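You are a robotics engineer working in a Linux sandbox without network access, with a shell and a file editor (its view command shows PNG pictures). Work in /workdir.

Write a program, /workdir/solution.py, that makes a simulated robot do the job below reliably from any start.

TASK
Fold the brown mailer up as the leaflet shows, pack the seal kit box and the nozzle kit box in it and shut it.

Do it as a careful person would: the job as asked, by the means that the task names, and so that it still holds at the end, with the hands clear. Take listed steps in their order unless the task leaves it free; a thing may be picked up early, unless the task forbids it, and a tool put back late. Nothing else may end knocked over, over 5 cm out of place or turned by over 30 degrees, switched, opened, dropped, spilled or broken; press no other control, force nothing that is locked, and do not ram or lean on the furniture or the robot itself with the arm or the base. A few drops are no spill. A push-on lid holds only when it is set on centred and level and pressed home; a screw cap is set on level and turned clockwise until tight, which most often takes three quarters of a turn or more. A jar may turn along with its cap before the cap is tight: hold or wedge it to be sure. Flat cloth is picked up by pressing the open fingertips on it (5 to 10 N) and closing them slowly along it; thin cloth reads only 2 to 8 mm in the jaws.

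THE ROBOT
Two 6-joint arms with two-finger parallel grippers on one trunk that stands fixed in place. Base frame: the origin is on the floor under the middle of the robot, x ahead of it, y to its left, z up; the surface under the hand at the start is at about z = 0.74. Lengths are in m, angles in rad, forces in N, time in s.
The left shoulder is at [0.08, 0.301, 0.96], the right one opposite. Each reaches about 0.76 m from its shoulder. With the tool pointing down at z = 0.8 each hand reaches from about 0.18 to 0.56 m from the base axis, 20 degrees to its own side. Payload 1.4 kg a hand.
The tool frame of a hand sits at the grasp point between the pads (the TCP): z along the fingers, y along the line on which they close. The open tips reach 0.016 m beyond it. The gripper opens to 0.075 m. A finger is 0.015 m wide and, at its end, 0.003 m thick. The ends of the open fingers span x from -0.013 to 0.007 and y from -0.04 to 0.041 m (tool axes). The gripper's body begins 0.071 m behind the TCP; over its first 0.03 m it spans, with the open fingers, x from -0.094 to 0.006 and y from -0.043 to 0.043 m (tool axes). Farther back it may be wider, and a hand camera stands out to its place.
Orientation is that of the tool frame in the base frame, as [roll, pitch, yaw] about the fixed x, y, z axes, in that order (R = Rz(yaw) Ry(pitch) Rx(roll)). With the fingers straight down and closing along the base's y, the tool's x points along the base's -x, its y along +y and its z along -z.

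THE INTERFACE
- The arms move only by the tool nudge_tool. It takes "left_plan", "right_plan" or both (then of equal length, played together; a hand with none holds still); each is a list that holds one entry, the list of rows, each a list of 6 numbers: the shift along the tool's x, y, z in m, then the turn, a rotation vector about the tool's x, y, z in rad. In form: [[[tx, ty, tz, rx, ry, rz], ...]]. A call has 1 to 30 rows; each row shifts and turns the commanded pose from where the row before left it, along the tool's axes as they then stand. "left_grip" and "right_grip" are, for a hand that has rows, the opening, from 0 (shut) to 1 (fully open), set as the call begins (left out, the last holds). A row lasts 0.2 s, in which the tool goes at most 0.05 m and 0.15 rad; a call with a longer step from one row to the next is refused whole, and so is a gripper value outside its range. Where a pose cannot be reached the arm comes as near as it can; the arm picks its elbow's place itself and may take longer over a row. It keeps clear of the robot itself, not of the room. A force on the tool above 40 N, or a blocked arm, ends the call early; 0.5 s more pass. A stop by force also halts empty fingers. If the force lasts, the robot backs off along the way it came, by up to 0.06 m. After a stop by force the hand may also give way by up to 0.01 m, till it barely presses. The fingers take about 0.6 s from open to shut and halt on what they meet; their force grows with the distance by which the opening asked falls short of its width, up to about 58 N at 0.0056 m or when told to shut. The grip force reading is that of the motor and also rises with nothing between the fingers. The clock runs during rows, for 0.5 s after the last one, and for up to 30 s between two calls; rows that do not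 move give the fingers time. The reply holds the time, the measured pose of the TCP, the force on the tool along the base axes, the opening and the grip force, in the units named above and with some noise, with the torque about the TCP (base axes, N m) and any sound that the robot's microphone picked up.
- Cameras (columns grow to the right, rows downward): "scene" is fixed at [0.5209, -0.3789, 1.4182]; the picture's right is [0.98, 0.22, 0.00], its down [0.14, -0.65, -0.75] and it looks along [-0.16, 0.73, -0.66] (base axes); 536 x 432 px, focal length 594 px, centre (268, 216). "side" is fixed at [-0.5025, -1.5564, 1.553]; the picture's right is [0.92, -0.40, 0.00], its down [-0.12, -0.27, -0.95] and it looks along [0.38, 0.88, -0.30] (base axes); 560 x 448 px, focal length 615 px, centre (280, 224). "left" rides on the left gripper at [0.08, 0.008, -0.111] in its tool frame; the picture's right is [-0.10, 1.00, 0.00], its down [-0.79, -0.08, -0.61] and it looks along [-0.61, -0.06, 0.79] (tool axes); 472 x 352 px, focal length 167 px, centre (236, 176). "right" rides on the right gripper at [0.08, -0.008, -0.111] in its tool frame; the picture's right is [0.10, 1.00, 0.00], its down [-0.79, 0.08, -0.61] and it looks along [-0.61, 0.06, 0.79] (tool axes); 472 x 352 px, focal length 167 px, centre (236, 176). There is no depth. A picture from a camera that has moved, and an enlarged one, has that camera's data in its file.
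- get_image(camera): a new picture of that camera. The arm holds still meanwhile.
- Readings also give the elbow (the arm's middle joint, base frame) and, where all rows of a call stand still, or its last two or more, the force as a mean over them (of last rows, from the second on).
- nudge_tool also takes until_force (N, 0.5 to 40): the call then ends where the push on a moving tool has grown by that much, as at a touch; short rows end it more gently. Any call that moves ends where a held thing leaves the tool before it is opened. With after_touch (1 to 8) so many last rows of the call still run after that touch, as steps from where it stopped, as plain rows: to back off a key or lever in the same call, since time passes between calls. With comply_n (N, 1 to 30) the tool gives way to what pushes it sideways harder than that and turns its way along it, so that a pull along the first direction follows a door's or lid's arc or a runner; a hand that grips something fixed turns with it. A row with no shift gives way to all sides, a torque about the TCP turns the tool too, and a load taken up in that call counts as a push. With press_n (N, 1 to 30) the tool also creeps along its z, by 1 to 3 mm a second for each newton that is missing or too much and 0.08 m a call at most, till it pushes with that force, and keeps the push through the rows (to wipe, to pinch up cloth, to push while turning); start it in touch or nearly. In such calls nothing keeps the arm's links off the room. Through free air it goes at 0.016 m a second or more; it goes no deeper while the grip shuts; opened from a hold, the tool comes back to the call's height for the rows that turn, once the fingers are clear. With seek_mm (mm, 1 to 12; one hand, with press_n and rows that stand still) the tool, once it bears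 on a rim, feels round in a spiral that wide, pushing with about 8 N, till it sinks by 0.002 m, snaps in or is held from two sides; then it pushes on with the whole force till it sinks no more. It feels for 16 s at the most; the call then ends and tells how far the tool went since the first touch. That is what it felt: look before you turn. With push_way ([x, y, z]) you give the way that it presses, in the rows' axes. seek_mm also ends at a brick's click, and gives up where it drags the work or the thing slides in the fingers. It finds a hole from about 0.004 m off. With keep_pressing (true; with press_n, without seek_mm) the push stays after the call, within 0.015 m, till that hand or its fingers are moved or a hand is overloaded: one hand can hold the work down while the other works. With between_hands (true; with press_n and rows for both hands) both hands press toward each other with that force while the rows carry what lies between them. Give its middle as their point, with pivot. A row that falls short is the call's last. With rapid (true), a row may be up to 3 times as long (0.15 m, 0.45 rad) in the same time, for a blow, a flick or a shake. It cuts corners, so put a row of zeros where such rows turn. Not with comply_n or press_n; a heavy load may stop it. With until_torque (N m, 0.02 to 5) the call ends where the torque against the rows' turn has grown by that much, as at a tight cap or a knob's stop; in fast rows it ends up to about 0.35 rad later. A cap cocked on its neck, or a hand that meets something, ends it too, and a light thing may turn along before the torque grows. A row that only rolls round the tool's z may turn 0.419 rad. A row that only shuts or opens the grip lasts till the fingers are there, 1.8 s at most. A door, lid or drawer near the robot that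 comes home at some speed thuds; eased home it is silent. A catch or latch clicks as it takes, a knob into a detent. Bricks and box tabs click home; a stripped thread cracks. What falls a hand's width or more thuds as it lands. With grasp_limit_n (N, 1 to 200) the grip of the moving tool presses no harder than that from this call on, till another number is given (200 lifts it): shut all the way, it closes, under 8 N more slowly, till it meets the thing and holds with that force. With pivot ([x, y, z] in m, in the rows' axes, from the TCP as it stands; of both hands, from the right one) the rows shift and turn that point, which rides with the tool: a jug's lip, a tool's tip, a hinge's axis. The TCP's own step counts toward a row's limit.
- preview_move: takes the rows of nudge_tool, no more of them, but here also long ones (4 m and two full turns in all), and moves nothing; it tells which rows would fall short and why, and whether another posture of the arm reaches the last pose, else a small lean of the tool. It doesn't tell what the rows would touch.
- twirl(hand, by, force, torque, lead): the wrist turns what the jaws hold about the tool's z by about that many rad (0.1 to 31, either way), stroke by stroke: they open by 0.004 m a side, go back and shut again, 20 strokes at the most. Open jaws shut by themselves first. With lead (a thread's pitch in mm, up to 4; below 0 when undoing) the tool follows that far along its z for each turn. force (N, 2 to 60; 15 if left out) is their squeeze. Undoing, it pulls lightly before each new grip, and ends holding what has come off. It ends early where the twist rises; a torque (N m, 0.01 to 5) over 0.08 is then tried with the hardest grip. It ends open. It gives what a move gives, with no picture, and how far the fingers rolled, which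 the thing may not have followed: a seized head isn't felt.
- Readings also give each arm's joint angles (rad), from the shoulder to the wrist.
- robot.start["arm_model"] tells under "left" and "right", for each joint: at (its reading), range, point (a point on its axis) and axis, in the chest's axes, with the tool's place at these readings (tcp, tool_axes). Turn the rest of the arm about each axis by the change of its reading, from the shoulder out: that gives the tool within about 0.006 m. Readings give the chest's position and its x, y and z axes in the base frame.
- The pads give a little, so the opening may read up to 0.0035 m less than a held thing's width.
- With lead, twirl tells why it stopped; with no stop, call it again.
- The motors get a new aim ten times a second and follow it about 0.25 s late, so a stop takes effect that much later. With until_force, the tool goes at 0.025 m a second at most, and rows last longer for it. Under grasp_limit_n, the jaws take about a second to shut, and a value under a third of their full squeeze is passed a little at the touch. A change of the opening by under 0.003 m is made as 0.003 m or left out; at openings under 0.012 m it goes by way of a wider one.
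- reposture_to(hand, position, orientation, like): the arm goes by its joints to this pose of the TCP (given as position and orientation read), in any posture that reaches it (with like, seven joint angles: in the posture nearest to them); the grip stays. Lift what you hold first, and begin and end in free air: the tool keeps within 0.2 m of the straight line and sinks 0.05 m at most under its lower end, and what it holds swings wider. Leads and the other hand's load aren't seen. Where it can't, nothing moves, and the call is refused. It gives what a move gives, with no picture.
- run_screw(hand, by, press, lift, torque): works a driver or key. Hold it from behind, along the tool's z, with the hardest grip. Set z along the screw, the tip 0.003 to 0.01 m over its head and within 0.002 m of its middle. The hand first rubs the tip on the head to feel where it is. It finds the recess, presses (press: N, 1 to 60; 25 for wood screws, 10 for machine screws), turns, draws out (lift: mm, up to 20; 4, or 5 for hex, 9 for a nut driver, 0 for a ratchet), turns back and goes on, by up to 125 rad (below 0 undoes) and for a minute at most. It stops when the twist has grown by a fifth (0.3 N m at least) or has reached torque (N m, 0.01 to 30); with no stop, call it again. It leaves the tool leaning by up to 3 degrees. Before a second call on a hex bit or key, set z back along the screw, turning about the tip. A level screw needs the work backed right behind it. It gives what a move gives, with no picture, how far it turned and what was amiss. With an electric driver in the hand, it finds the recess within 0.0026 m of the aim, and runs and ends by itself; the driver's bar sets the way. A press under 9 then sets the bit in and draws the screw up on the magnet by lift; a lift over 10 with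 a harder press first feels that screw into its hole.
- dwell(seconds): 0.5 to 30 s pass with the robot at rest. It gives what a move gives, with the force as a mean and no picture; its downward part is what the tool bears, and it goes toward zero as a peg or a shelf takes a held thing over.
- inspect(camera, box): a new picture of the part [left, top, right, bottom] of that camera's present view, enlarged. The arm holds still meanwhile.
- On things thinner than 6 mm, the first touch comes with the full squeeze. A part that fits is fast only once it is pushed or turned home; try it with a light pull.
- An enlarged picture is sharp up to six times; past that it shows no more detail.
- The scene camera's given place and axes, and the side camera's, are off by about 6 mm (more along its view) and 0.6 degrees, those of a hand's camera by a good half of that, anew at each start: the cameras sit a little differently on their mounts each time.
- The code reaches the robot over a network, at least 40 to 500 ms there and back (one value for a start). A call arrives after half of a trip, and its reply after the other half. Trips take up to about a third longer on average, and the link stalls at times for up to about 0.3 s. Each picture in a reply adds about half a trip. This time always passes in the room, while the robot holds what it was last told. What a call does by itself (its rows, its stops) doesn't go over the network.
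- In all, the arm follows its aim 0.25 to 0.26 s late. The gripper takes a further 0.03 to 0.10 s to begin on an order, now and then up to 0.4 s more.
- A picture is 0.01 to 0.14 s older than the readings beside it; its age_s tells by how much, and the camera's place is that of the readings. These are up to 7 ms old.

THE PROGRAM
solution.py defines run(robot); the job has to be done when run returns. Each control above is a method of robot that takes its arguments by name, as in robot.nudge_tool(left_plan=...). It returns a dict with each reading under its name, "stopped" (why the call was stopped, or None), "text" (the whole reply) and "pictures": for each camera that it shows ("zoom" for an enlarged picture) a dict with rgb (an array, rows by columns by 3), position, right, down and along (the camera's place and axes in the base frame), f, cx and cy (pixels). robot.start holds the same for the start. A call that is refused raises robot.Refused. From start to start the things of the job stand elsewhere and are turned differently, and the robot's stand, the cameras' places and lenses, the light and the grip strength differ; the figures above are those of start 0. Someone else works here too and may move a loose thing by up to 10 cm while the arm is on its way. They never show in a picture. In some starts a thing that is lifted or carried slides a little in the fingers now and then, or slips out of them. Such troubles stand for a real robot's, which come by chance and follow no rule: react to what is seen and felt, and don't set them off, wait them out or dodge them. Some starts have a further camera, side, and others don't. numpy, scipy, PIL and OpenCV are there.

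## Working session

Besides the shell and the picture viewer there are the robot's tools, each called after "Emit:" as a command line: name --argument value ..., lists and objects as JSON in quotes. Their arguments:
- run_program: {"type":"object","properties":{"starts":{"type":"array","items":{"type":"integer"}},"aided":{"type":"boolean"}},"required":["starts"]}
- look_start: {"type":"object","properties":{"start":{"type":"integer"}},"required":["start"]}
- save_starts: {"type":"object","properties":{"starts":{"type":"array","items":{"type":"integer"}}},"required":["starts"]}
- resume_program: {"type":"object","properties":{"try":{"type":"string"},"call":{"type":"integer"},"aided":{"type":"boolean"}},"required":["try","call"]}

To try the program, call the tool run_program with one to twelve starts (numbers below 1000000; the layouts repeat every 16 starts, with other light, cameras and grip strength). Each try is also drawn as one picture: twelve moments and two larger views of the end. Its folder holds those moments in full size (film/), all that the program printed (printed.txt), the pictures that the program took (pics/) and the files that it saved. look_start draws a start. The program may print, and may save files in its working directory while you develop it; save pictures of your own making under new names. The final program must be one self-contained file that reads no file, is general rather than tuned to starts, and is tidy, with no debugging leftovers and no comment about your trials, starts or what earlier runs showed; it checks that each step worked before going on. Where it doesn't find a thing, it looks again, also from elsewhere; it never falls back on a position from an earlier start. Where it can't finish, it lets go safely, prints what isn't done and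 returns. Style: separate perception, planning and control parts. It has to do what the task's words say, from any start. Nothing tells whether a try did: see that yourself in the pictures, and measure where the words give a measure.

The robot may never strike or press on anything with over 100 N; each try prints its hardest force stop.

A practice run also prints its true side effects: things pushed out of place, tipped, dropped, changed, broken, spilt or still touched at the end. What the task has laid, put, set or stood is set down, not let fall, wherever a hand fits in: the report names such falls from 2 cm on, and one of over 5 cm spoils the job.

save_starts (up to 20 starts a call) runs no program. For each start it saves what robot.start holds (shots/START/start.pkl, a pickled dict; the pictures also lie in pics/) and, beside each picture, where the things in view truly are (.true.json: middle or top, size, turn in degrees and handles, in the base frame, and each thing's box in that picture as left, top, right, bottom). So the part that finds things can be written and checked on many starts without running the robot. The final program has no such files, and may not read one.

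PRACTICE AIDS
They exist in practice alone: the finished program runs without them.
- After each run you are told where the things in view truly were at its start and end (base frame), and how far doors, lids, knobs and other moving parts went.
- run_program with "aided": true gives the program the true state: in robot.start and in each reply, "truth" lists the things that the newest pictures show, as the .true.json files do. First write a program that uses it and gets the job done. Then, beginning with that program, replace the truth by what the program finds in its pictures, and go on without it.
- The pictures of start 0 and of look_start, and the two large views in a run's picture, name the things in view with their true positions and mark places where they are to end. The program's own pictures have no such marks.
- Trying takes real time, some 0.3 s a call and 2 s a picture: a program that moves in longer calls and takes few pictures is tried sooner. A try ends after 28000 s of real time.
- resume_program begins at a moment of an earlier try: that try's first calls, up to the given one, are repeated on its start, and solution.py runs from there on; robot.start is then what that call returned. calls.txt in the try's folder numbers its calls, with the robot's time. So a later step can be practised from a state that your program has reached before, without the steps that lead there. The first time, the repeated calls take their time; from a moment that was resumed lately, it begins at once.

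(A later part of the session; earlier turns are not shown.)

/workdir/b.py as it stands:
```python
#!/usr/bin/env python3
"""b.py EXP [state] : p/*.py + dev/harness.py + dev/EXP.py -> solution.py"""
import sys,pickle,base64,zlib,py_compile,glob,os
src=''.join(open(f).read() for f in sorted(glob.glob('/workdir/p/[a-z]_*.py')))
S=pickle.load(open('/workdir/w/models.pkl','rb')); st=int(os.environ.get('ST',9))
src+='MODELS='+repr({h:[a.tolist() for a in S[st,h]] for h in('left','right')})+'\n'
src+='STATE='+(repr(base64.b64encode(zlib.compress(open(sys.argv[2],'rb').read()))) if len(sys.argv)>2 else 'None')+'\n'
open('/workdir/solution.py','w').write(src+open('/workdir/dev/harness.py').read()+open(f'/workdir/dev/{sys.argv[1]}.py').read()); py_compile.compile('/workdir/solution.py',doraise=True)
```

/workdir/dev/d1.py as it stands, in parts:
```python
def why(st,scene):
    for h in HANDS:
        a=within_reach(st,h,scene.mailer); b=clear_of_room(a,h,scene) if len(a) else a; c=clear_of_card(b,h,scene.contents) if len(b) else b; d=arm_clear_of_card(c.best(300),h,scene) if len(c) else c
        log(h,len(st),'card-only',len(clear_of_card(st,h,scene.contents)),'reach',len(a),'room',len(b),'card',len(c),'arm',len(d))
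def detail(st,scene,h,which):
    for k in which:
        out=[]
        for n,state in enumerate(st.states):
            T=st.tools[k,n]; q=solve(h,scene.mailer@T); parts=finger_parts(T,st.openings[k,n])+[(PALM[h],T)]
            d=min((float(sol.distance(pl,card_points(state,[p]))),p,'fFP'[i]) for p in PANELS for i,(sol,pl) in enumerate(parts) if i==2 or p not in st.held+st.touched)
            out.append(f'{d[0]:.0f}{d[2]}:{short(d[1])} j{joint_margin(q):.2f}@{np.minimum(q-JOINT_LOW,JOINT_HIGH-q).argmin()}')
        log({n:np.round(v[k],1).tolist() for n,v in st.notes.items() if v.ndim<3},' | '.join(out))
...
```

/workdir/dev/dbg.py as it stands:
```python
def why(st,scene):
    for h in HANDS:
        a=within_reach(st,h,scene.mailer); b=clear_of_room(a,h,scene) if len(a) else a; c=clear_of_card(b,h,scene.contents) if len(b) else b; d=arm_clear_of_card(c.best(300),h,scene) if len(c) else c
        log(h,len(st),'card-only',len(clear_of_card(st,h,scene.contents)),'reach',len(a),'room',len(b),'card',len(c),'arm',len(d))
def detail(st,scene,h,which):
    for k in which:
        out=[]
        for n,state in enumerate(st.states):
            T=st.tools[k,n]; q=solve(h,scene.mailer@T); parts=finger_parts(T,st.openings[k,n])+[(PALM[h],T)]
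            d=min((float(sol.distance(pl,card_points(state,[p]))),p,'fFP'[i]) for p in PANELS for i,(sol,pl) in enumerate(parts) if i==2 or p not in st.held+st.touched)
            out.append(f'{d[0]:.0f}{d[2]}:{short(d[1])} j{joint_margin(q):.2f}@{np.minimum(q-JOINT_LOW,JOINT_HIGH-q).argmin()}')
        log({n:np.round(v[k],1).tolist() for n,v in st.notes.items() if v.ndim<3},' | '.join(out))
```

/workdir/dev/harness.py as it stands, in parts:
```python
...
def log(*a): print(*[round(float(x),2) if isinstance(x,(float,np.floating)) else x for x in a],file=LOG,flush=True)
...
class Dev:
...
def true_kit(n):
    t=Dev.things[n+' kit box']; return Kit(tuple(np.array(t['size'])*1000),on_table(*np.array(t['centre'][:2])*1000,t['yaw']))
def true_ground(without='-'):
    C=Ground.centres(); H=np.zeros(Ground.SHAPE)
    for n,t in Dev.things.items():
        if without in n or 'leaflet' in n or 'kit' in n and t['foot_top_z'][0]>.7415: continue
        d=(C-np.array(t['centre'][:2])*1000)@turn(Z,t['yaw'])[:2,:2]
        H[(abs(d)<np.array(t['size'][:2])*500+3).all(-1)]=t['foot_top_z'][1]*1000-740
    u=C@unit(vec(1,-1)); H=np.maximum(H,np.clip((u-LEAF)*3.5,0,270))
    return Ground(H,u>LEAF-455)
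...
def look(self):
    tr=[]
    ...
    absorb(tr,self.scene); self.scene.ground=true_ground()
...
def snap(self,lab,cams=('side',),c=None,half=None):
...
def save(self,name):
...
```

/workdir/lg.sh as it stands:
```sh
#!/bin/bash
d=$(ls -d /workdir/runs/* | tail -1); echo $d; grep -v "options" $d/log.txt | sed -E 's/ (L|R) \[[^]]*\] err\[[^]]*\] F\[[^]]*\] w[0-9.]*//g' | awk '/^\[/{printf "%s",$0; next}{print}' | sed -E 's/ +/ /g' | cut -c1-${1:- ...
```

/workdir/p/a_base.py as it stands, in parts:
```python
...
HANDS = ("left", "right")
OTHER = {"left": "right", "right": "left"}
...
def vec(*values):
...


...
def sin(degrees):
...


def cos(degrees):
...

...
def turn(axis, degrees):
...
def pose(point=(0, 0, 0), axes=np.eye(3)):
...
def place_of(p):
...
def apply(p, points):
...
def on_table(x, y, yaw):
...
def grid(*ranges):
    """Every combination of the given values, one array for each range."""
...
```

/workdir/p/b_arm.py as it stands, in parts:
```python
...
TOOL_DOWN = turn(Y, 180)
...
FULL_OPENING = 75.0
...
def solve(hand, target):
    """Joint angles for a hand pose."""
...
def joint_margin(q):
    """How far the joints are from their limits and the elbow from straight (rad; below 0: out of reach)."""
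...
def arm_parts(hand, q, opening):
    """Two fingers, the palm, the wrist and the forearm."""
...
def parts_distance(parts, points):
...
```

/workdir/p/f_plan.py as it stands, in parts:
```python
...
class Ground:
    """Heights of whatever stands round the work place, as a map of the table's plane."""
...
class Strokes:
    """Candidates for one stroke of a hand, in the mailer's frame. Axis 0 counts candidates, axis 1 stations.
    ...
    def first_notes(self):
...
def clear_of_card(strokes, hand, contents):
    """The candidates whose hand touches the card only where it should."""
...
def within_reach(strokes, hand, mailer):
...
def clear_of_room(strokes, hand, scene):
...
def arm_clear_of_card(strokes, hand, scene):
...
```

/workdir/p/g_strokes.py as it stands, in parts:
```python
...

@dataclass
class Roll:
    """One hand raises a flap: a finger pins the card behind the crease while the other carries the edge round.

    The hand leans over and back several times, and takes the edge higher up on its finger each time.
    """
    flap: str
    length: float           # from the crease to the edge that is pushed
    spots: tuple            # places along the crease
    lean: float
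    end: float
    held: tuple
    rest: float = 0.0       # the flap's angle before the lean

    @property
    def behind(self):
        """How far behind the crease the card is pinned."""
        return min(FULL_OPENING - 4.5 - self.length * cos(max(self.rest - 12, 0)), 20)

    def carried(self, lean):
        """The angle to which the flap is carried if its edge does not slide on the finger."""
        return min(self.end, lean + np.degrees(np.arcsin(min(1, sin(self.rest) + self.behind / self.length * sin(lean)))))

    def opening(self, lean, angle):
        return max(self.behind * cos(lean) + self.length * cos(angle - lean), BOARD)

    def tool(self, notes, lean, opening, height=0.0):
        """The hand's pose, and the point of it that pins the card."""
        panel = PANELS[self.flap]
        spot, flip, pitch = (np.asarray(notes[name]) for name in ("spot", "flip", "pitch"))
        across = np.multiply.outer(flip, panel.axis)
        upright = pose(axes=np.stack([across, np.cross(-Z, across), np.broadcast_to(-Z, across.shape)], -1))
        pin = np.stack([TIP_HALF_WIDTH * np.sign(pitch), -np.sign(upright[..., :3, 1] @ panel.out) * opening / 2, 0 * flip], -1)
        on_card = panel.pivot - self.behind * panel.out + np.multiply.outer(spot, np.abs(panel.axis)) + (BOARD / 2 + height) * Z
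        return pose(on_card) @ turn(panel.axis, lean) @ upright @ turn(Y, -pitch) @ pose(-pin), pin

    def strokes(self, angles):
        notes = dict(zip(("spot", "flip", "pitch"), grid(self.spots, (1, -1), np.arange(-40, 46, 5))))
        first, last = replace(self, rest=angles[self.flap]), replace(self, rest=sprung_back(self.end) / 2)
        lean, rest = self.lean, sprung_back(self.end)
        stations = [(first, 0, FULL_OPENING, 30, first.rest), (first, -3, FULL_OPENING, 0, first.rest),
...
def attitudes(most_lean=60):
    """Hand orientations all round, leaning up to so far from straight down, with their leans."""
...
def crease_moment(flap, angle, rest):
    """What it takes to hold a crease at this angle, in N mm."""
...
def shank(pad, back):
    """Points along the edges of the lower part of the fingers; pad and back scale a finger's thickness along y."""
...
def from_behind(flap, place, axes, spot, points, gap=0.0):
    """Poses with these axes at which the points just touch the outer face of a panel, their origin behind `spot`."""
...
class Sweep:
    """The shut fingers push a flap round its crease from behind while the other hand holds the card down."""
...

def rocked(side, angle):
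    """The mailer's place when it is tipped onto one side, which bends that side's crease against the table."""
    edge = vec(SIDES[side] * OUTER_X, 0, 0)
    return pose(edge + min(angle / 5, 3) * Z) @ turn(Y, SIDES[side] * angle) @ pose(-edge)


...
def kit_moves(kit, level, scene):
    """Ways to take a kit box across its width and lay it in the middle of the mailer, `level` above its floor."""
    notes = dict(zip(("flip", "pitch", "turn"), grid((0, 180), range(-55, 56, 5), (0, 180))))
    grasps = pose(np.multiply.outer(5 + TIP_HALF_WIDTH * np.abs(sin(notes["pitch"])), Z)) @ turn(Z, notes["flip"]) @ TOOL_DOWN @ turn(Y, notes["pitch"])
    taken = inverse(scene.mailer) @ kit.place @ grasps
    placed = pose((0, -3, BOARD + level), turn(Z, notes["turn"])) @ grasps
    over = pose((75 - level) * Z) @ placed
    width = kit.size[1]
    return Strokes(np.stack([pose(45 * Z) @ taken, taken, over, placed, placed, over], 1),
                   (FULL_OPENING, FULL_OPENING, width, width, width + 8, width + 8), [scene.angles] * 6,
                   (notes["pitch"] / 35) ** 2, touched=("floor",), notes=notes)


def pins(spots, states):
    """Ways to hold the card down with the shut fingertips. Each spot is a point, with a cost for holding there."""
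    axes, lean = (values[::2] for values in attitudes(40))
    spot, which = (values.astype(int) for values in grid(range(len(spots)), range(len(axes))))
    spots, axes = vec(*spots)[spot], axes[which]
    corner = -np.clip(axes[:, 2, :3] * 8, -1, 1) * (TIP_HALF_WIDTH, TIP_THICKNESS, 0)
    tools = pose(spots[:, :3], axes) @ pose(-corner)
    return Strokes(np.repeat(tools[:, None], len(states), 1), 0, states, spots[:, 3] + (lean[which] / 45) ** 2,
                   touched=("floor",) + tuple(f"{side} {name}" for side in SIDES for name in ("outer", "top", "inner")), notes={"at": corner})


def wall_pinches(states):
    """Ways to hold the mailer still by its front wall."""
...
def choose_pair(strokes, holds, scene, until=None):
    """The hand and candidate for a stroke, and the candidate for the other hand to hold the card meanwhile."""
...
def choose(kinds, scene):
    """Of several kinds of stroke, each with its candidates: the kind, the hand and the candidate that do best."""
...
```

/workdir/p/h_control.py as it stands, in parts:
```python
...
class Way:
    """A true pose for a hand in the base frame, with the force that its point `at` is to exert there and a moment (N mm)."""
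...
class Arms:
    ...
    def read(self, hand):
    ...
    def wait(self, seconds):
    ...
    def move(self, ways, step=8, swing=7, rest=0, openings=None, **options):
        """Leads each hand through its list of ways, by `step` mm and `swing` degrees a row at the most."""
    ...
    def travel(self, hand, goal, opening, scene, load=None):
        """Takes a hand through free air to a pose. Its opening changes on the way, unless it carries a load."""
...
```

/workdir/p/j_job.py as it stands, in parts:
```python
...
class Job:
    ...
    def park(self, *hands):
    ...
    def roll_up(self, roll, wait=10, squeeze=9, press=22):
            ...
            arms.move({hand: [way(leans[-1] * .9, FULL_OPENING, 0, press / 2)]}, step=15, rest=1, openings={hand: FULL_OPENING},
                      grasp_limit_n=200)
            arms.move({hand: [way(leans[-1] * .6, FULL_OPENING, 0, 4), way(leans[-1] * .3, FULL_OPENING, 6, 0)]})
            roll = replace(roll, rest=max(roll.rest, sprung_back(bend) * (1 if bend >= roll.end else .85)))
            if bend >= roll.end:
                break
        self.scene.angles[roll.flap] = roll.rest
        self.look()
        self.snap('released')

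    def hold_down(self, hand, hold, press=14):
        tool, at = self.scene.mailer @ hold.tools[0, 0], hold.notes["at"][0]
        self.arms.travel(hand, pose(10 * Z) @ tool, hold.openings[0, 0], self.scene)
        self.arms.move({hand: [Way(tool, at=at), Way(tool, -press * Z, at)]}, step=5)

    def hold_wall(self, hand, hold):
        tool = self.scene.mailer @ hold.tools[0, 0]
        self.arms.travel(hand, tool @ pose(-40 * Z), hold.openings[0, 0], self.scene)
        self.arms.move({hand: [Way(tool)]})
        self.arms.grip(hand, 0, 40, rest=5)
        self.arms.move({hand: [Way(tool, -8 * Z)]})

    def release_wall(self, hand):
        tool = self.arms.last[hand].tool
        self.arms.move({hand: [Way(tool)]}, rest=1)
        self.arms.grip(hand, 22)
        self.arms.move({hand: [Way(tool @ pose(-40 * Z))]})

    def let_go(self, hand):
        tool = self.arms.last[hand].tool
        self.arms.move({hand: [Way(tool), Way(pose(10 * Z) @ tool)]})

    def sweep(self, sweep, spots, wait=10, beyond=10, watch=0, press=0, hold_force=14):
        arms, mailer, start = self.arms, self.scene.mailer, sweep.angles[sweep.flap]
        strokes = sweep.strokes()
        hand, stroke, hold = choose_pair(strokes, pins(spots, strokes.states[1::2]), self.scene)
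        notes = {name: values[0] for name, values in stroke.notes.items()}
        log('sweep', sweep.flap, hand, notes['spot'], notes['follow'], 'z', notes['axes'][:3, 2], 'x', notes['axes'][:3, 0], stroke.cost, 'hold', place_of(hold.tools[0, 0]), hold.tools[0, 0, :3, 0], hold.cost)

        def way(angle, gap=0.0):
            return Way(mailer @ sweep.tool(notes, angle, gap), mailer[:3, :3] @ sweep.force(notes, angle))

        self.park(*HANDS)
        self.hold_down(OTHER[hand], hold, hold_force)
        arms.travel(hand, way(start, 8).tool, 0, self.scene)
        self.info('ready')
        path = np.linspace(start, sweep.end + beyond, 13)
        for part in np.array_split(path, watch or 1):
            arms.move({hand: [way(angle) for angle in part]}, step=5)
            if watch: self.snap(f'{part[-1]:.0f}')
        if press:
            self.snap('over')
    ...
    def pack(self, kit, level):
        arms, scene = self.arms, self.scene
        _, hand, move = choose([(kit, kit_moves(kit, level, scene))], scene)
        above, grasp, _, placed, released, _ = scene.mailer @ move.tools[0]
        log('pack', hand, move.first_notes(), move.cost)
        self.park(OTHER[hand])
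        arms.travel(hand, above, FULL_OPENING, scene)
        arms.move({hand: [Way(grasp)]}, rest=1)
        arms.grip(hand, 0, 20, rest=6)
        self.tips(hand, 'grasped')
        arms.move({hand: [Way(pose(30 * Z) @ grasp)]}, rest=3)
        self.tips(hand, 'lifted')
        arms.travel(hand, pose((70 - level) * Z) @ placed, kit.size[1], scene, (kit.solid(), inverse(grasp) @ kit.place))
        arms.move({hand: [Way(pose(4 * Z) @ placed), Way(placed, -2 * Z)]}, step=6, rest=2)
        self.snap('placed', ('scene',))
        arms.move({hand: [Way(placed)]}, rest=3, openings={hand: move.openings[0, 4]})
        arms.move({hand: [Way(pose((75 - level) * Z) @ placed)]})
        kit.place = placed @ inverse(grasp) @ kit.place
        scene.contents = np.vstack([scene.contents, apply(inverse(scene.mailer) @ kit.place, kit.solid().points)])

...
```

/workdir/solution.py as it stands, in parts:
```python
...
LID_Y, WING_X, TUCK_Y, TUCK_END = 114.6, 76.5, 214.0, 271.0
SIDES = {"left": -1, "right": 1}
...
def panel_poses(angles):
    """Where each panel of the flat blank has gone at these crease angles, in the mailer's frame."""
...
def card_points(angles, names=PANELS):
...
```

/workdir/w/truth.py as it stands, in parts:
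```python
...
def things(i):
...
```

```bash
cd /workdir && cat w/truth.py && cat > w/kits.py <<'E'
import glob,sys
exec(''.join(open(f).read() for f in sorted(glob.glob('/workdir/p/[a-f]_*.py'))))
sys.path.insert(0,'/workdir/w'); import truth
for st in range(16):
    T=truth.things(st); out=[]
    for n in('seal','nozzle'):
        t=T.get(n+' kit box')
        if not t: out.append(n+' unseen'); continue
        P=on_table(*np.array(t['centre'][:2])*1000,t['yaw'])
        f,p=grid((0,180),range(-70,71,5))
        G=P@pose(8*Z)@turn(Z,f)@TOOL_DOWN@turn(Y,p)
        s=f"{n} ({P[0,3]:.0f},{P[1,3]:.0f},{t['yaw']:.0f}) {np.array(t['size'])*1000}"
        for h in HANDS:
            ok=(joint_margin(solve(h,G))>.08)&(joint_margin(solve(h,pose(45*Z)@G))>.08)
            for ff in(0,180):
                pp=p[ok&(f==ff)]
                if len(pp): s+=f' {h[0]}{ff}:{pp.min():.0f}..{pp.max():.0f}'
        out.append(s)
    print(st,' | '.join(out))
E
python3 w/kits.py
```

```text
import json,glob,pickle,numpy as np
def things(i):
    d={}
    for f in glob.glob(f'/workdir/shots/{i}/pics/*.true.json'):
        for t in json.load(open(f))['things']:
            n=t['name']
            if n in('port cap','inlet valve','outlet valve'): n=n+str(t.get('centre'))
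            d[n]=t
    return d
if __name__=='__main__':
    for i in range(16):
        d=things(i)
        m=d['brown mailer'];s=d.get('seal kit box');n=d.get('nozzle kit box')
        print(i,'mailer',m['centre'],m['size'],m['yaw'],'inside',d['brown mailer inside']['size'],d['brown mailer inside']['top'],'| seal',s and (s['centre'],s['size'],s['yaw']),'| noz',n and (n['centre'],n['size'],n['yaw']))
    d=things(5)
    for k,v in d.items(): print(v)
0 seal (231,576,82) [85. 48. 20.] l0:-60..30 | nozzle (239,28,35) [95. 42. 20.] l0:-40..70 l180:-45..70 r0:-65..20
1 seal (714,62,-158) [85. 48. 20.] | nozzle (309,-303,-53) [95. 42. 20.] l0:-70..-45 r0:-70..50 r180:10..70
2 seal (425,413,139) [85. 48. 20.] l0:10..70 l180:-70..30 | nozzle (364,-89,3) [95. 42. 20.] l0:-70..-5 l180:35..45 r0:-70..20
3 seal (685,45,174) [85. 48. 20.] l180:-70..-50 | nozzle (235,-327,177) [95. 42. 20.] r0:70..70 r180:-20..55
4 seal (584,561,178) [85. 48. 20.] l180:-70..-30 | nozzle (484,40,-52) [95. 42. 20.] l0:-70..-5
5 seal (695,-13,29) [85. 48. 20.] r0:-70..-55 | nozzle (397,-498,-132) [95. 42. 20.] r0:-30..70 r180:-65..50
6 seal (728,-91,170) [85. 48. 20.] r180:-70..-60 | nozzle (366,-459,64) [95. 42. 20.] r0:-40..70 r180:-45..65
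7 seal (572,108,-121) [85. 48. 20.] r180:-70..-45 | nozzle (241,-266,-27) [95. 42. 20.] l0:-70..-35 r0:-70..60 r180:50..70
8 seal (732,28,-110) [85. 48. 20.] | nozzle (356,-317,-75) [95. 42. 20.] l0:-70..-50 r0:-60..55 r180:-20..70
9 seal (572,161,-174) [85. 48. 20.] l180:-70..-15 r180:-70..-65 | nozzle (255,-316,-52) [95. 42. 20.] l0:-70..-40 r0:-65..60 r180:10..70
10 seal (716,30,-102) [85. 48. 20.] | nozzle (362,-282,109) [95. 42. 20.] l180:-70..-45 r0:-20..70 r180:-60..60
11 seal (654,118,-130) [85. 48. 20.] r180:-70..-65 | nozzle (352,-377,-75) [95. 42. 20.] l0:-70..-70 r0:-70..45 r180:0..70
12 seal (655,134,-140) [85. 48. 20.] l180:-70..-55 r180:-70..-65 | nozzle (353,-342,102) [95. 42. 20.] l180:-70..-55 r0:-15..70 r180:-65..55
13 seal (730,-25,-105) [85. 48. 20.] | nozzle (389,-310,76) [95. 42. 20.] r0:-60..55 r180:-25..70
14 seal (557,-45,123) [85. 48. 20.] l180:-70..-35 | nozzle (236,-332,-7) [95. 42. 20.] r0:-20..55 r180:70..70
15 seal (745,119,130) [85. 48. 20.] l180:-70..-70 | nozzle (462,-394,1) [95. 42. 20.] r0:-65..10
```

```bash
cd /workdir && python3 - <<'E'
import re
s=open('p/g_strokes.py').read()
s=s.replace("""    over = pose((75 - level) * Z) @ placed
""","""    over = pose((0, -9, 72 - level)) @ placed
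""")
s=s.replace("(FULL_OPENING, FULL_OPENING, width, width, width + 8, width + 8), [scene.angles] * 6,","(FULL_OPENING, FULL_OPENING, width, width, width + 8, width + 8), [{**scene.angles, \"lid\": -2}] * 6,")
open('p/g_strokes.py','w').write(s)
s=open('p/j_job.py').read()
s=s.replace("above, grasp, _, placed, released, _ = scene","above, grasp, over, placed, _, _ = scene")
s=s.replace("arms.travel(hand, pose((70 - level) * Z) @ placed, kit","arms.travel(hand, over, kit")
s=s.replace("arms.move({hand: [Way(pose(4 * Z) @ placed), Way(placed, -2 * Z)]}","arms.move({hand: [Way(pose(20 * Z) @ placed), Way(placed, -2 * Z)]}")
s=s.replace("arms.move({hand: [Way(pose((75 - level) * Z) @ placed)]})","arms.move({hand: [Way(pose(20 * Z) @ placed), Way(over)]})")
open('p/j_job.py','w').write(s)
E
./b.py e16 runs/059_start9/right.st && ./dry.py
```

```text
(85.0, 48.0, 20.0) {'name': 'seal kit box', 'centre': [0.574, 0.17, 0.75], 'size': [0.085, 0.048, 0.02], 'yaw': 176.0, 'tilt': 0, 'foot_top_z': [0.74, 0.76]}
ABORT no arm can make the stroke
took 0.23
```

```bash
cd /workdir && cat dev/dbg.py > dev/d1.py && cat >> dev/d1.py <<'E'
def main(j):
    sc=j.scene
    for n,level in(('seal',0),):
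        k=true_kit(n); sc.ground=true_ground(n+' kit'); s=kit_moves(k,level,sc); why(s,sc)
        a=within_reach(s,'left',sc.mailer)
        detail(a,sc,'left',range(len(a)))
E
./b.py d1 runs/059_start9/right.st && ./dry.py
```

```text
left 92 card-only 40 reach 9 room 8 card 6 arm 0
right 92 card-only 40 reach 0 room 0 card 0 arm 0
{'flip': 180.0, 'pitch': -55.0, 'turn': 180.0} 16F:lw j0.77@2 | 25P:lw j0.77@3 | 17F:front j0.71@4 | 0P:li j0.70@4 | 0F:front j0.70@4 | 15f:lw j0.71@4
{'flip': 180.0, 'pitch': -50.0, 'turn': 180.0} 18F:lw j0.73@2 | 25P:lw j0.73@3 | 16F:front j0.70@4 | 3F:front j0.70@4 | 0F:front j0.70@4 | 16F:front j0.70@4
{'flip': 180.0, 'pitch': -45.0, 'turn': 180.0} 22F:lw j0.68@2 | 25P:lw j0.69@2 | 16F:front j0.67@4 | 5F:front j0.68@4 | 1F:front j0.68@4 | 16f:lw j0.67@4
{'flip': 180.0, 'pitch': -40.0, 'turn': 180.0} 25F:lw j0.62@1 | 25P:lw j0.63@1 | 15F:front j0.63@4 | 6F:front j0.65@4 | 3F:front j0.65@4 | 15F:front j0.63@4
{'flip': 180.0, 'pitch': -35.0, 'turn': 180.0} 25P:lw j0.56@1 | 25P:lw j0.57@1 | 15F:front j0.60@3 | 7F:front j0.61@4 | 4F:front j0.61@4 | 14F:front j0.60@3
{'flip': 180.0, 'pitch': -30.0, 'turn': 180.0} 32P:lw j0.49@3 | 25P:lw j0.51@1 | 15F:front j0.56@3 | 8F:front j0.58@4 | 4F:front j0.58@4 | 13F:front j0.56@3
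{'flip': 180.0, 'pitch': -25.0, 'turn': 180.0} 39F:lw j0.40@3 | 30P:lw j0.43@3 | 15F:front j0.52@3 | 9F:front j0.54@3 | 5F:front j0.54@3 | 12F:front j0.52@3
{'flip': 180.0, 'pitch': -20.0, 'turn': 180.0} 44F:lid j0.31@3 | 39P:lw j0.34@3 | 15F:front j0.47@3 | 10F:front j0.49@3 | 6F:front j0.49@3 | 13F:front j0.47@3
{'flip': 180.0, 'pitch': -15.0, 'turn': 180.0} 48F:back j0.18@3 | 48P:lw j0.22@3 | 16F:front j0.42@3 | 10f:lid j0.44@3 | 6F:front j0.44@3 | 13F:front j0.42@3
took 1.39
```

```bash
cd /workdir && cat dev/dbg.py > dev/d1.py && cat >> dev/d1.py <<'E'
def main(j):
    sc=j.scene
    k=true_kit('seal'); sc.ground=true_ground('seal kit'); s=kit_moves(k,0,sc)
    a=within_reach(s,'left',sc.mailer)
    for st,state in enumerate(a.states):
        parts=arm_parts('left',solve('left',sc.mailer@a.tools[:,st]),0.)
        log(st,[parts_distance(parts[i:i+1],apply(sc.mailer,card_points(state))) for i in(3,4)])
    # which mailer poses allow placing at level 0, per hand
    sc.ground=Ground(np.zeros(Ground.SHAPE),None)
    s=replace(s,tools=s.tools[:,2:],openings=s.openings[:,2:],states=s.states[2:]); s=clear_of_card(s[s.notes['flip']==0],'left',sc.contents)
    for yaw in range(-180,1,15):
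        sc.mailer=on_table(400,-15,yaw); out=''
        for h in HANDS:
            a=within_reach(s,h,sc.mailer); a=clear_of_room(a,h,sc) if len(a) else a; a=arm_clear_of_card(a,h,sc) if len(a) else a
            for t in(0,180):
                p=a.notes['pitch'][a.notes['turn']==t]
                if len(p): out+=f' {h[0]}{t}:{p.min():.0f}..{p.max():.0f}'
        log(yaw,out)
E
./b.py d1 runs/059_start9/right.st && ./dry.py
```

```text
0 [array([61.7, 64.6, 64.1, 64.1, 69. , 75.9, 76. , 76. , 76. ], dtype=float32), array([76., 76., 76., 76., 76., 76., 76., 76., 76.], dtype=float32)]
1 [array([44.1, 40.1, 37. , 43. , 44.8, 54.9, 63. , 75. , 76. ], dtype=float32), array([76., 76., 76., 76., 76., 76., 76., 76., 76.], dtype=float32)]
2 [array([28. , 28. , 32. , 32. , 32. , 32. , 34.9, 34.9, 32. ], dtype=float32), array([76., 76., 76., 76., 76., 76., 76., 76., 76.], dtype=float32)]
3 [array([ 2.3, -1. , -8. , -7.6, -7.6, -7.6, -7.1, -7.6, -7.1], dtype=float32), array([67.5, 65.1, 76. , 76. , 76. , 76. , 72.3, 64.1, 52. ], dtype=float32)]
4 [array([ 2.3, -1. , -8. , -7.6, -7.6, -7.6, -7.1, -7.6, -7.1], dtype=float32), array([67.5, 65.1, 76. , 76. , 76. , 76. , 72.3, 64.1, 52. ], dtype=float32)]
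5 [array([28. , 28. , 32. , 32. , 32. , 32. , 34.9, 34.9, 32. ], dtype=float32), array([76., 76., 76., 76., 76., 76., 76., 76., 76.], dtype=float32)]
-180  l180:5..5 r180:-40..5
-165  r180:-40..5
-150  r180:-40..5
-135  r180:-40..5
-120  r180:-40..5
-105  r180:0..5
-90 
-75  l0:0..0
-60  l0:-40..0
-45  l0:-40..0
-30  l0:-40..0
-15  l0:-40..0
0  l0:-40..0 r0:5..5
took 0.37
```

```bash
cd /workdir
python3 - <<'E'
s=open('p/g_strokes.py').read()
s=s.replace('''def rocked(side, angle):''','''@dataclass
class Tuck:
    """A fingertip curls the tuck flap under, and leads the lid down by it till the flap is inside the front wall."""
    angles: dict
    STATIONS = ((0, 0, 50), (3, 20, 45), (4, 40, 39), (4, 60, 35), (4, 80, 34), (4, 100, 33), (10, 116, 32),
                (24, 119, 32), (38, 119, 32), (52, 119, 32), (60, 116, 32), (67, 112, 32))

    def state(self, station):
        wings = {side + " wing": max(self.angles[side + " wing"], 90 if station[0] > 20 else 0) for side in SIDES}
        return {**self.angles, **wings, "lid": station[0], "tuck": station[1]}

    @staticmethod
    def axes(notes, station):
        return turn(X, notes["follow"] * (station[0] + station[1] - 90)) @ notes["axes"]

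    def tool(self, notes, station, gap=0.0):
        spot = np.stack([notes["x"], np.full(np.shape(notes["x"]), TUCK_Y + station[2])], -1)
        return from_behind("tuck", panel_poses(self.state(station))["tuck"], self.axes(notes, station), spot, shank(1, -1), gap)

    def force(self, station):
        lid, tuck, reach = station
        across = crease_moment("tuck", tuck, 0) / reach
        length = TUCK_Y - LID_Y
        along = (crease_moment("lid", lid, 0) - across * (reach + length * cos(tuck))) / (length * max(sin(tuck), .1))
        return panel_poses(self.state(station))["tuck"][:3, :3] @ (0, np.clip(along, -.7 * across, .7 * across), across)

    def strokes(self, side):
        axes, _ = attitudes(40)
        which, x, follow = grid(range(len(axes)), SIDES[side] * vec(0, 20, 38), (.2, .35))
        notes = {"axes": axes[which.astype(int)], "x": x, "follow": follow}
        stations = [(self.STATIONS[0], 8)] + [(station, 0) for station in self.STATIONS[1::2]]
        tips_lead = np.all([self.axes(notes, station)[:, :3, 2] @ panel_poses(self.state(station))["tuck"][:3, 2]
                            > sin(np.interp(station[1], (0, 40, 110), (-10, 20, 25))) for station, _ in stations], 0)
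        notes = {name: values[tips_lead] for name, values in notes.items()}
        tools = np.stack([self.tool(notes, *station) for station in stations], 1)
        return Strokes(tools, 0, [self.state(station) for station, _ in stations],
                       (1 + tools[:, :, 2, 2]).mean(1) + np.abs(notes["axes"][:, 0, 1]) + (1 - np.abs(notes["x"]) / 38) / 2,
                       held=("tuck",), notes=notes)


def rocked(side, angle):''')
s=s.replace('''def pins(spots, states):''','''def pins(spots, states, most_lean=40):''').replace("for values in attitudes(40))\n    spot, which","for values in attitudes(most_lean))\n    spot, which")
open('p/g_strokes.py','w').write(s)
s=open('p/j_job.py').read()
s=s.replace("choose_pair(strokes, pins(spots, strokes.states[1::2]), self.scene)","choose_pair(strokes, (pins(spots, strokes.states[1::2]) if spots else wall_pinches(strokes.states[1::2])), self.scene)")
s=s.replace("self.hold_down(OTHER[hand], hold, hold_force)","self.hold_down(OTHER[hand], hold, hold_force) if spots else self.hold_wall(OTHER[hand], hold)")
s=s.replace("""        self.snap('released')
        self.let_go(OTHER[hand])

    def hoist""","""        self.snap('released')
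        self.let_go(OTHER[hand]) if spots else self.release_wall(OTHER[hand])

    def tuck_in(self):
        arms, mailer, tuck = self.arms, self.scene.mailer, Tuck(dict(self.scene.angles))
        options = []
        for side, s in SIDES.items():
            strokes = tuck.strokes(side)
            holds = pins([(s * 85, y, 66.5, abs(y + 20) / 50) for y in (-35, -20, 0)], strokes.states[::2], 50)
            try:
                options.append(choose_pair(strokes, holds, self.scene))
            except Trouble:
                pass
        hand, stroke, hold = min(options, key=lambda option: option[1].cost[0] + option[2].cost[0])
        notes = stroke.first_notes()
        log('tuck', hand, notes['x'], notes['follow'], 'z', notes['axes'][:3, 2], 'x', notes['axes'][:3, 0], stroke.cost, 'hold', place_of(hold.tools[0, 0]), hold.tools[0, 0, :3, 2], hold.cost)
        self.park(*HANDS)
        self.hold_down(OTHER[hand], hold, 20)
        arms.travel(hand, mailer @ stroke.tools[0, 0], 0, self.scene)
        bias = np.zeros(3)
        for station in tuck.STATIONS:
            tool = mailer @ tuck.tool(notes, station)
            arms.move({hand: [Way(pose(bias) @ tool, mailer[:3, :3] @ tuck.force(station))]}, step=7, rest=1)
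            bias += .6 * place_of(tool - arms.tool(hand))
            log('   bias', bias @ mailer[:3, :3])
            self.snap(str(station))
        self.scene.angles.update(tuck.state(station))
        arms.move({hand: [Way(mailer @ tuck.tool(notes, station, gap)) for gap in (8, 20)]})
        self.snap('released')
        self.let_go(OTHER[hand])
        self.look()

    def press_lid(self):
        arms, mailer = self.arms, self.scene.mailer
        holds = pins([(x, -35, 66.5, abs(x) / 50) for x in (0, -20, 20)], [{**self.scene.angles, "lid": 90, "tuck": 90}])
        _, hand, hold = choose([(0, replace(holds, touched=("lid", "tuck")))], self.scene)
        x, at = apply(hold.tools[0, 0], hold.notes["at"][0])[0], hold.notes["at"][0]

        def tool(lid, gap=0):
            point = apply(panel_poses({**self.scene.angles, "lid": lid})["lid"], (x, TUCK_Y - 13, -gap))
            return mailer @ pose(point, hold.tools[0, 0]) @ pose(-at)

        self.park(OTHER[hand])
        arms.travel(hand, tool(self.scene.angles["lid"], 15), 0, self.scene)
        arms.move({hand: [Way(tool(lid), -3 * Z, at) for lid in np.linspace(self.scene.angles["lid"], 92, 5)]}, step=5, rest=2)
        self.snap('down')
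        arms.move({hand: [Way(tool(92), -10 * Z, at)]}, rest=2)
        arms.wait(10)
        self.snap('pressed')
        self.let_go(hand)
        self.look()

    def hoist""")
open('p/j_job.py','w').write(s)
E
cat > dev/e17.py <<'E'
def main(j):
    Dev.c,Dev.half=(0,0,100),190
    for side,s in SIDES.items():
        j.sweep(Sweep(side+' wing',((s*119,156),(s*122,166)),140,dict(j.scene.angles)),None,beyond=5); j.look()
    j.park(*HANDS); j.save('wings')
    j.tuck_in(); j.park(*HANDS); j.save('tucked')
    j.press_lid(); j.park(*HANDS); j.snap('end',('scene','side'))
E
./b.py e17 runs/059_start9/right.st && ./dry.py
```

```text
   options left 300 [0.1] 24
   options right 0 [] 0
sweep left wing left [-119.  156.] 0.0 z [ 0.5  0.4 -0.8] x [ 0.7 -0.7  0.1] [0.2] hold [ 58.  -51.5  40.6] [ 1.   0.  -0.3] [0.3]
   options left 0 [] 0
   options right 300 [0.2] 18
sweep right wing right [119. 156.] 0.2 z [-0.6  0.  -0.8] x [-0.2 -1.   0.2] [0.3] hold [ 28.  -51.5  40.6] [-0.7  0.  -0.7] [1.7]
SAVED wings call 488 mailer [411.6 -19.3 -93.6]
   options left 74 [0.5] 49
   options right 100 [0.6] 122
   options left 43 [0.9] 131
   options right 147 [0.4] 37
tuck right -38.0 0.2 z [-0.5  0.4 -0.8] x [ 0.9  0.3 -0.4] [0.6] hold [-83.6 -25.7  69.2] [ 0.6 -0.2 -0.8] [1.8]
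   bias [-0.  0. -0.]
   bias [-1.6  4.4  4.8]
   bias [-4.1  7.2 10.2]
   bias [-7.2  7.1 14.8]
   bias [-9.6  5.6 17.1]
   bias [-11.7   5.6  19.6]
   bias [-14.4   5.9  22.6]
   bias [-15.6   2.8  20.7]
   bias [-15.3  -1.8  15.2]
   bias [-13.9  -6.7   8. ]
   bias [-12.   -9.8   2.3]
   bias [-10.1 -11.9  -2.1]
SAVED tucked call 529 mailer [411.6 -19.3 -93.6]
took 12.17
```

Emit:
resume_program --try "runs/059_start9" --call 433 --aided true

```text
start 9: the program ran to its end; ended at 1038 s after 111 calls; force stops 0; side effects: none; picture: runs/060_start9/film.png
truly, at the start (base frame, m): brown mailer middle [0.389, -0.088, 0.741], turned -99.0 degrees; seal kit box middle [0.572, 0.161, 0.75], turned -174.0 degrees; brown mailer inside top [0.393, -0.089, 0.743], turned -99.0 degrees; nozzle kit box middle [0.255, -0.316, 0.75], turned -52.0 degrees; brown mailer right wall top middle [0.365, -0.241, 0.741], turned to -0.0 degrees (shut 90.0, open 0.0); brown mailer right inner wall middle [0.36, -0.275, 0.741], turned to -0.0 degrees (shut 90.0, open 0.0); brown mailer right front ear middle [0.292, -0.182, 0.741], turned to -0.0 degrees (shut 90.0, open 0.0); brown mailer right outer wall middle [0.371, -0.207, 0.741], turned to -0.0 degrees (shut 90.0, open 0.0); brown mailer right back ear middle [0.453, -0.207, 0.741], turned to 0.0 degrees (shut 90.0, open 0.0); brown mailer front wall middle [0.308, -0.075, 0.741], turned to 0.0 degrees (shut 90.0, open 0.0); inlet valve middle [0.182, -0.37, 0.753], turned -135.0 degrees; inlet valve middle [0.224, -0.412, 0.753], turned -110.0 degrees; brown mailer back wall middle [0.471, -0.101, 0.741], turned to -0.0 degrees (shut 90.0, open 0.0); inlet valve middle [0.267, -0.455, 0.753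], turned -85.0 degrees; brown mailer right lid wing middle [0.536, -0.213, 0.741], turned to 0.0 degrees (shut 90.0, open 0.0); brown mailer left front ear middle [0.325, 0.031, 0.741], turned to -0.0 degrees (shut 90.0, open 0.0)
truly, at the end (base frame, m): brown mailer middle [0.449, -0.122, 0.741], turned -71.0 degrees; seal kit box middle [0.574, 0.17, 0.75], turned 176.0 degrees; brown mailer inside top [0.453, -0.121, 0.743], turned -71.0 degrees; nozzle kit box middle [0.255, -0.316, 0.75], turned -52.0 degrees; inlet valve middle [0.224, -0.412, 0.753], turned -110.0 degrees; inlet valve middle [0.267, -0.455, 0.753], turned -85.0 degrees; inlet valve middle [0.182, -0.37, 0.753], turned -135.0 degrees; brown mailer tuck flap middle [0.402, -0.139, 0.882], turned to 8.1 degrees (shut 90.0, open 0.0); brown mailer right lid wing middle [0.472, -0.195, 0.818], turned to 91.8 degrees (shut 90.0, open 0.0); brown mailer right wall top middle [0.478, -0.203, 0.805], turned to 88.8 degrees (shut 90.0, open 0.0); brown mailer right front ear middle [0.45, -0.212, 0.772], turned to 89.4 degrees (shut 90.0, open 0.0); leaflet middle [0.34, -0.662, 0.873], turned -135.0 degrees; brown mailer right outer wall middle [0.479, -0.206, 0.773], turned to 89.6 degrees (shut 90.0, open 0.0); brown mailer front wall middle [0.401, -0.139, 0.773], turned to 89.9 degrees (shut 90.0, open 0.0); brown mailer right inner wall middle [0.476, -0.199, 0.774], turned to 90.5 degrees (shut 90.0, open 0.0); brown mailer lid middle [0.46, -0.118, 0.836], turned to 49.4 degrees (shut 90.0, open 0.0)
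truly, parts that move: brown mailer right wall top turns from 90 (shut) to 0 (open) degrees: -0 at the start, -0 to 99.1 on the way, 88.8 at the end; brown mailer right inner wall turns from 90 (shut) to 0 (open) degrees: -0 at the start, -0 to 109.4 on the way, 90.5 at the end; brown mailer right front ear turns from 90 (shut) to 0 (open) degrees: -0 at the start, -0 to 92.2 on the way, 89.4 at the end; brown mailer right outer wall turns from 90 (shut) to 0 (open) degrees: -0 at the start, -0 to 90.5 on the way, 89.6 at the end; brown mailer right back ear turns from 90 (shut) to 0 (open) degrees: 0 at the start, 0 to 93 on the way, 89.4 at the end; brown mailer front wall turns from 90 (shut) to 0 (open) degrees: 0 at the start, 0 to 90.1 on the way, 89.9 at the end; brown mailer back wall turns from 90 (shut) to 0 (open) degrees: -0 at the start, -0 to 91.2 on the way, 91.1 at the end; brown mailer right lid wing turns from 90 (shut) to 0 (open) degrees: 0 at the start, -0.1 to 154.7 on the way, 91.8 at the end
```

```bash
cd /workdir && ./sh.py 5 >/dev/null; ./lg.sh 230 | sed -E 's/ (front|back|lfe|lbe|rfe|rbe|lo|lt|li|ro|rt|ri)=[0-9]+//g'
```

```text
/workdir/runs/060_start9
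sweep left wing left [-119. 156.] 0.0 z [ 0.5 0.4 -0.8] x [ 0.7 -0.7 0.1] [0.2] hold [ 58. -51.5 40.6] [ 1. 0. -0.3] [0.3]
[442] ready[445] held dM=[-0.7 1. 1.5] tilt=0 lw=142 tuck=-2
[450] released dM=[-0. 0.1 -0. ] tilt=0 lw=85
sweep right wing right [119. 156.] 0.0 z [-0.5 0.4 -0.8] x [-0.7 -0.7 0.1] [0.2] hold [ 28. -51.5 40.6] [-0.7 0. -0.7] [2.1]
[470] ready[473] held dM=[ 0.1 -0.1 0.1] tilt=0 rw=155 tuck=-2
[478] released dM=[ 0.4 -0.5 0.5] tilt=0 rw=92 lid=2
SAVED wings call 489 mailer [414.5 -19. -93.5]
tuck right -38.0 0.2 z [-0.5 0.4 -0.8] x [ 0.9 0.3 -0.4] [0.6] hold [-83.6 -25.7 69.2] [ 0.6 -0.2 -0.8] [1.8]
 bias [-1.1 -0.5 3.4]
[496] (0, 0, 50) dM=[-0.4 0.5 0.5] tilt=0 tuck=-2 lw=85 lid=2 rw=92
 bias [-2.5 1.6 5.3]
[498] (3, 20, 45) dM=[-0.2 0.6 0.6] tilt=0 tuck=8 lid=7 lw=85 rw=92
 bias [-4.3 3.4 8.9]
[500] (4, 40, 39) dM=[-0.2 0.5 0.5] tilt=0 tuck=19 lid=9 lw=85 rw=92
 bias [-6.7 2.5 12.1]
[502] (4, 60, 35) dM=[-0.3 0.9 0.7] tilt=0 tuck=26 lid=11 lw=85 rw=92
 bias [-8.5 -0.1 11.7]
[504] (4, 80, 34) dM=[-0.3 1.2 0.8] tilt=0 tuck=30 lid=12 lw=85 rw=92
 bias [-9.1 -2.7 9.7]
[506] (4, 100, 33) dM=[-0.3 1.7 0.7] tilt=0 tuck=33 lid=16 lw=85 rw=92
 bias [-8.8 -6.9 3.3]
[508] (10, 116, 32) dM=[-0.3 2.4 0.9] tilt=0 tuck=36 lid=20 lw=85 rw=92
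 bias [ -8.8 -11.2 -2.1]
[510] (24, 119, 32) dM=[ 0.1 0.7 -0. ] tilt=0 tuck=28 lid=35 lw=87 rw=92
 bias [ -8.7 -12.7 -4.8]
[512] (38, 119, 32) dM=[0. 1. 0.1] tilt=0 tuck=12 lid=52 lw=88 rw=92
 bias [ -8. -16.4 -9.6]
[514] (52, 119, 32) dM=[ 0.1 1.7 -0. ] tilt=0 tuck=8 lid=64 lw=88 rw=92
 bias [ -7.3 -18.3 -13.5]
[516] (60, 116, 32) dM=[0. 0.9 0.1] tilt=2 tuck=8 lid=74 lw=89 rw=92
 bias [ -6.4 -20.3 -16.5]
[518] (67, 112, 32) dM=[-0.1 0.5 0.3] tilt=3 tuck=8 lid=82 lw=89 rw=92
[520] released dM=[-0.3 -5.9 -1. ] tilt=13 tuck=8 lid=81 lw=89 rw=92
SAVED tucked call 529 mailer [400.6 -21.2 -95.1]
[532] down dM=[91.2 56.6 22.1] tilt=0 lw=89 tuck=8 lid=68 rw=92
[535] pressed dM=[91.5 57.4 22.3] tilt=0 lw=89 tuck=8 lid=78 rw=92
[542] end dM=[ 0.7 -0.2 -0.4] tilt=0 tuck=8 rw=92 lid=49
took 211.58
```

View /workdir/w/a.png

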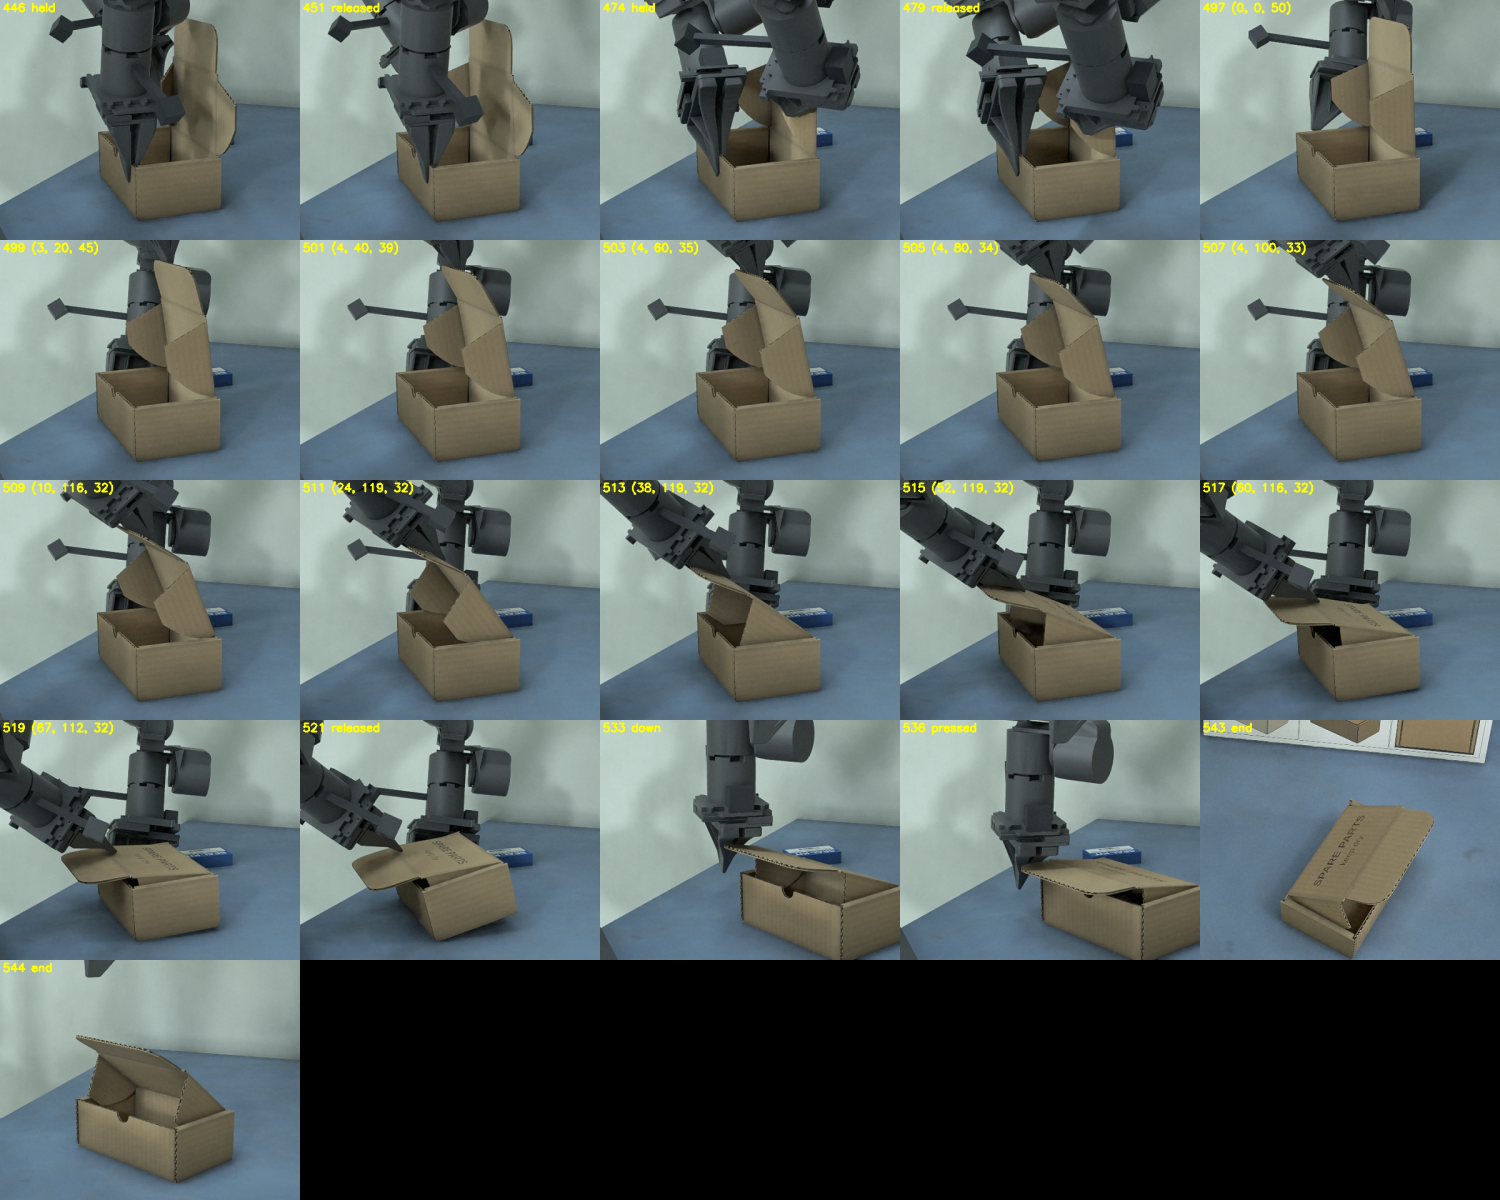

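```bash
cd /workdir && grep -E "^\[(49|50|51)" runs/060_start9/log.txt | cut -c1-220; cat > dev/d1.py <<'E'
def main(j):
    t=Tuck(dict(j.scene.angles))
    for s in t.STATIONS: P=panel_poses(t.state(s))['tuck']; log(s,apply(P,(0,TUCK_Y+s[2],0)),t.force(s))
E
./b.py d1 runs/060_start9/wings.st && ./dry.py
```

```text
[496] (0, 0, 50) L [-91.3 -25.9  60.4] err[-7.6 -0.2 -8.8] F[-1.1 -1.3 18.1] w0.0 R [-36.1  61.7 208.2] err[ 1.9  0.8 -5.7] F[-1.4  2.6  0.9] w0.0
[498] (3, 20, 45) L [-120.7  -28.     2.8] err[-37.   -2.4 -66.4] F[-0.   0.4  0.5] w0.0 R [-35.6  32.4 204.2] err[ 3.5 -3.  -6.5] F[-5.1  5.   2.1] w0.0
[500] (4, 40, 39) L [-121.3  -27.5    2. ] err[-37.7  -1.9 -67.2] F[-0.3 -0.1  0.4] w0.0 R [-35.   20.2 189.1] err[  5.6  -4.5 -11.3] F[-0.9  2.7  2.2] w0.0
[502] (4, 60, 35) L [-121.3  -27.5    1.9] err[-37.7  -1.9 -67.3] F[-0.8  0.9  1.6] w0.0 R [-34.   19.2 178.4] err[  8.3  -1.9 -14.3] F[-1.8  2.4  1.6] w0.0
[504] (4, 80, 34) L [-121.3  -27.6    1.9] err[-37.7  -2.  -67.3] F[1.1 0.1 1.1] w0.0 R [-35.   18.  173.5] err[  9.7   1.9 -11.4] F[-0.6  2.3  2.4] w0.0
[506] (4, 100, 33) L [-121.4  -27.6    1.8] err[-37.8  -2.  -67.4] F[-0.6 -0.   1.2] w0.0 R [-37.1  17.8 164.5] err[ 9.4  4.4 -8.4] F[-1.   1.7  2.8] w0.0
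[508] (10, 116, 32) L [-121.4  -27.6    1.7] err[-37.8  -2.  -67.5] F[-0.   0.3  1.9] w0.0 R [-38.5  14.7 158.9] err[8.6 9.8 1. ] F[-0.7  1.1  4.2] w0.0
[510] (24, 119, 32) L [-121.4  -27.7    1.6] err[-37.8  -2.1 -67.6] F[0.3 0.1 1.8] w0.0 R [-38.   -3.3 142.7] err[ 8.8 14.   5.6] F[0.1 0.2 3.2] w0.0
[512] (38, 119, 32) L [-121.4  -27.7    1.6] err[-37.8  -2.1 -67.6] F[-0.3  0.3  2.2] w0.0 R [-38.2 -23.1 121.3] err[ 8.6 13.7  6.6] F[0.9 0.3 2.7] w0.0
[514] (52, 119, 32) L [-121.4  -27.8    1.6] err[-37.8  -2.1 -67.6] F[-0.   0.8  2. ] w0.0 R [-39.2 -30.  104.3] err[ 7.5 18.8 12.8] F[-0.1  1.3  1.4] w0.0
[516] (60, 116, 32) L [-121.4  -27.8    1.6] err[-37.8  -2.1 -67.6] F[ 0.  -0.4  1.7] w0.0 R [-39.1 -38.2  90.6] err[ 6.8 19.6 16.1] F[0.  1.5 4.1] w0.0
[518] (67, 112, 32) L [-121.4  -27.8    1.6] err[-37.8  -2.1 -67.6] F[0.5 0.8 2.1] w0.0 R [-39.4 -42.   77.8] err[ 5.9 21.6 18.4] F[0.2 0.8 2.5] w0.0
(0, 0, 50) [  0.  56. 214.] [0. 0. 0.]
(3, 20, 45) [  0.   33.  206.2] [ 0.  -0.7 -1.1]
(4, 40, 39) [  0.   21.2 193.3] [ 0.  -0.4 -2.1]
(4, 60, 35) [  0.   16.3 181. ] [ 0.   0.5 -3.2]
(4, 80, 34) [  0.   13.2 169.4] [ 0.   1.2 -3.5]
(4, 100, 33) [  0.   14.4 157.8] [ 0.   1.5 -3.9]
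(10, 116, 32) [  0.    9.5 145.5] [ 0.   2.  -4.5]
(24, 119, 32) [  0.   -7.6 131.6] [ 0.   2.9 -4.2]
(38, 119, 32) [  0.  -22.  115.1] [ 0.   3.8 -3.6]
(52, 119, 32) [  0.  -32.   95.6] [ 0.   4.5 -2.7]
(60, 116, 32) [  0.  -37.2  83.7] [ 0.   4.7 -2.1]
(67, 112, 32) [  0.  -41.1  72.8] [ 0.   4.6 -1.6]
took 0.01
```

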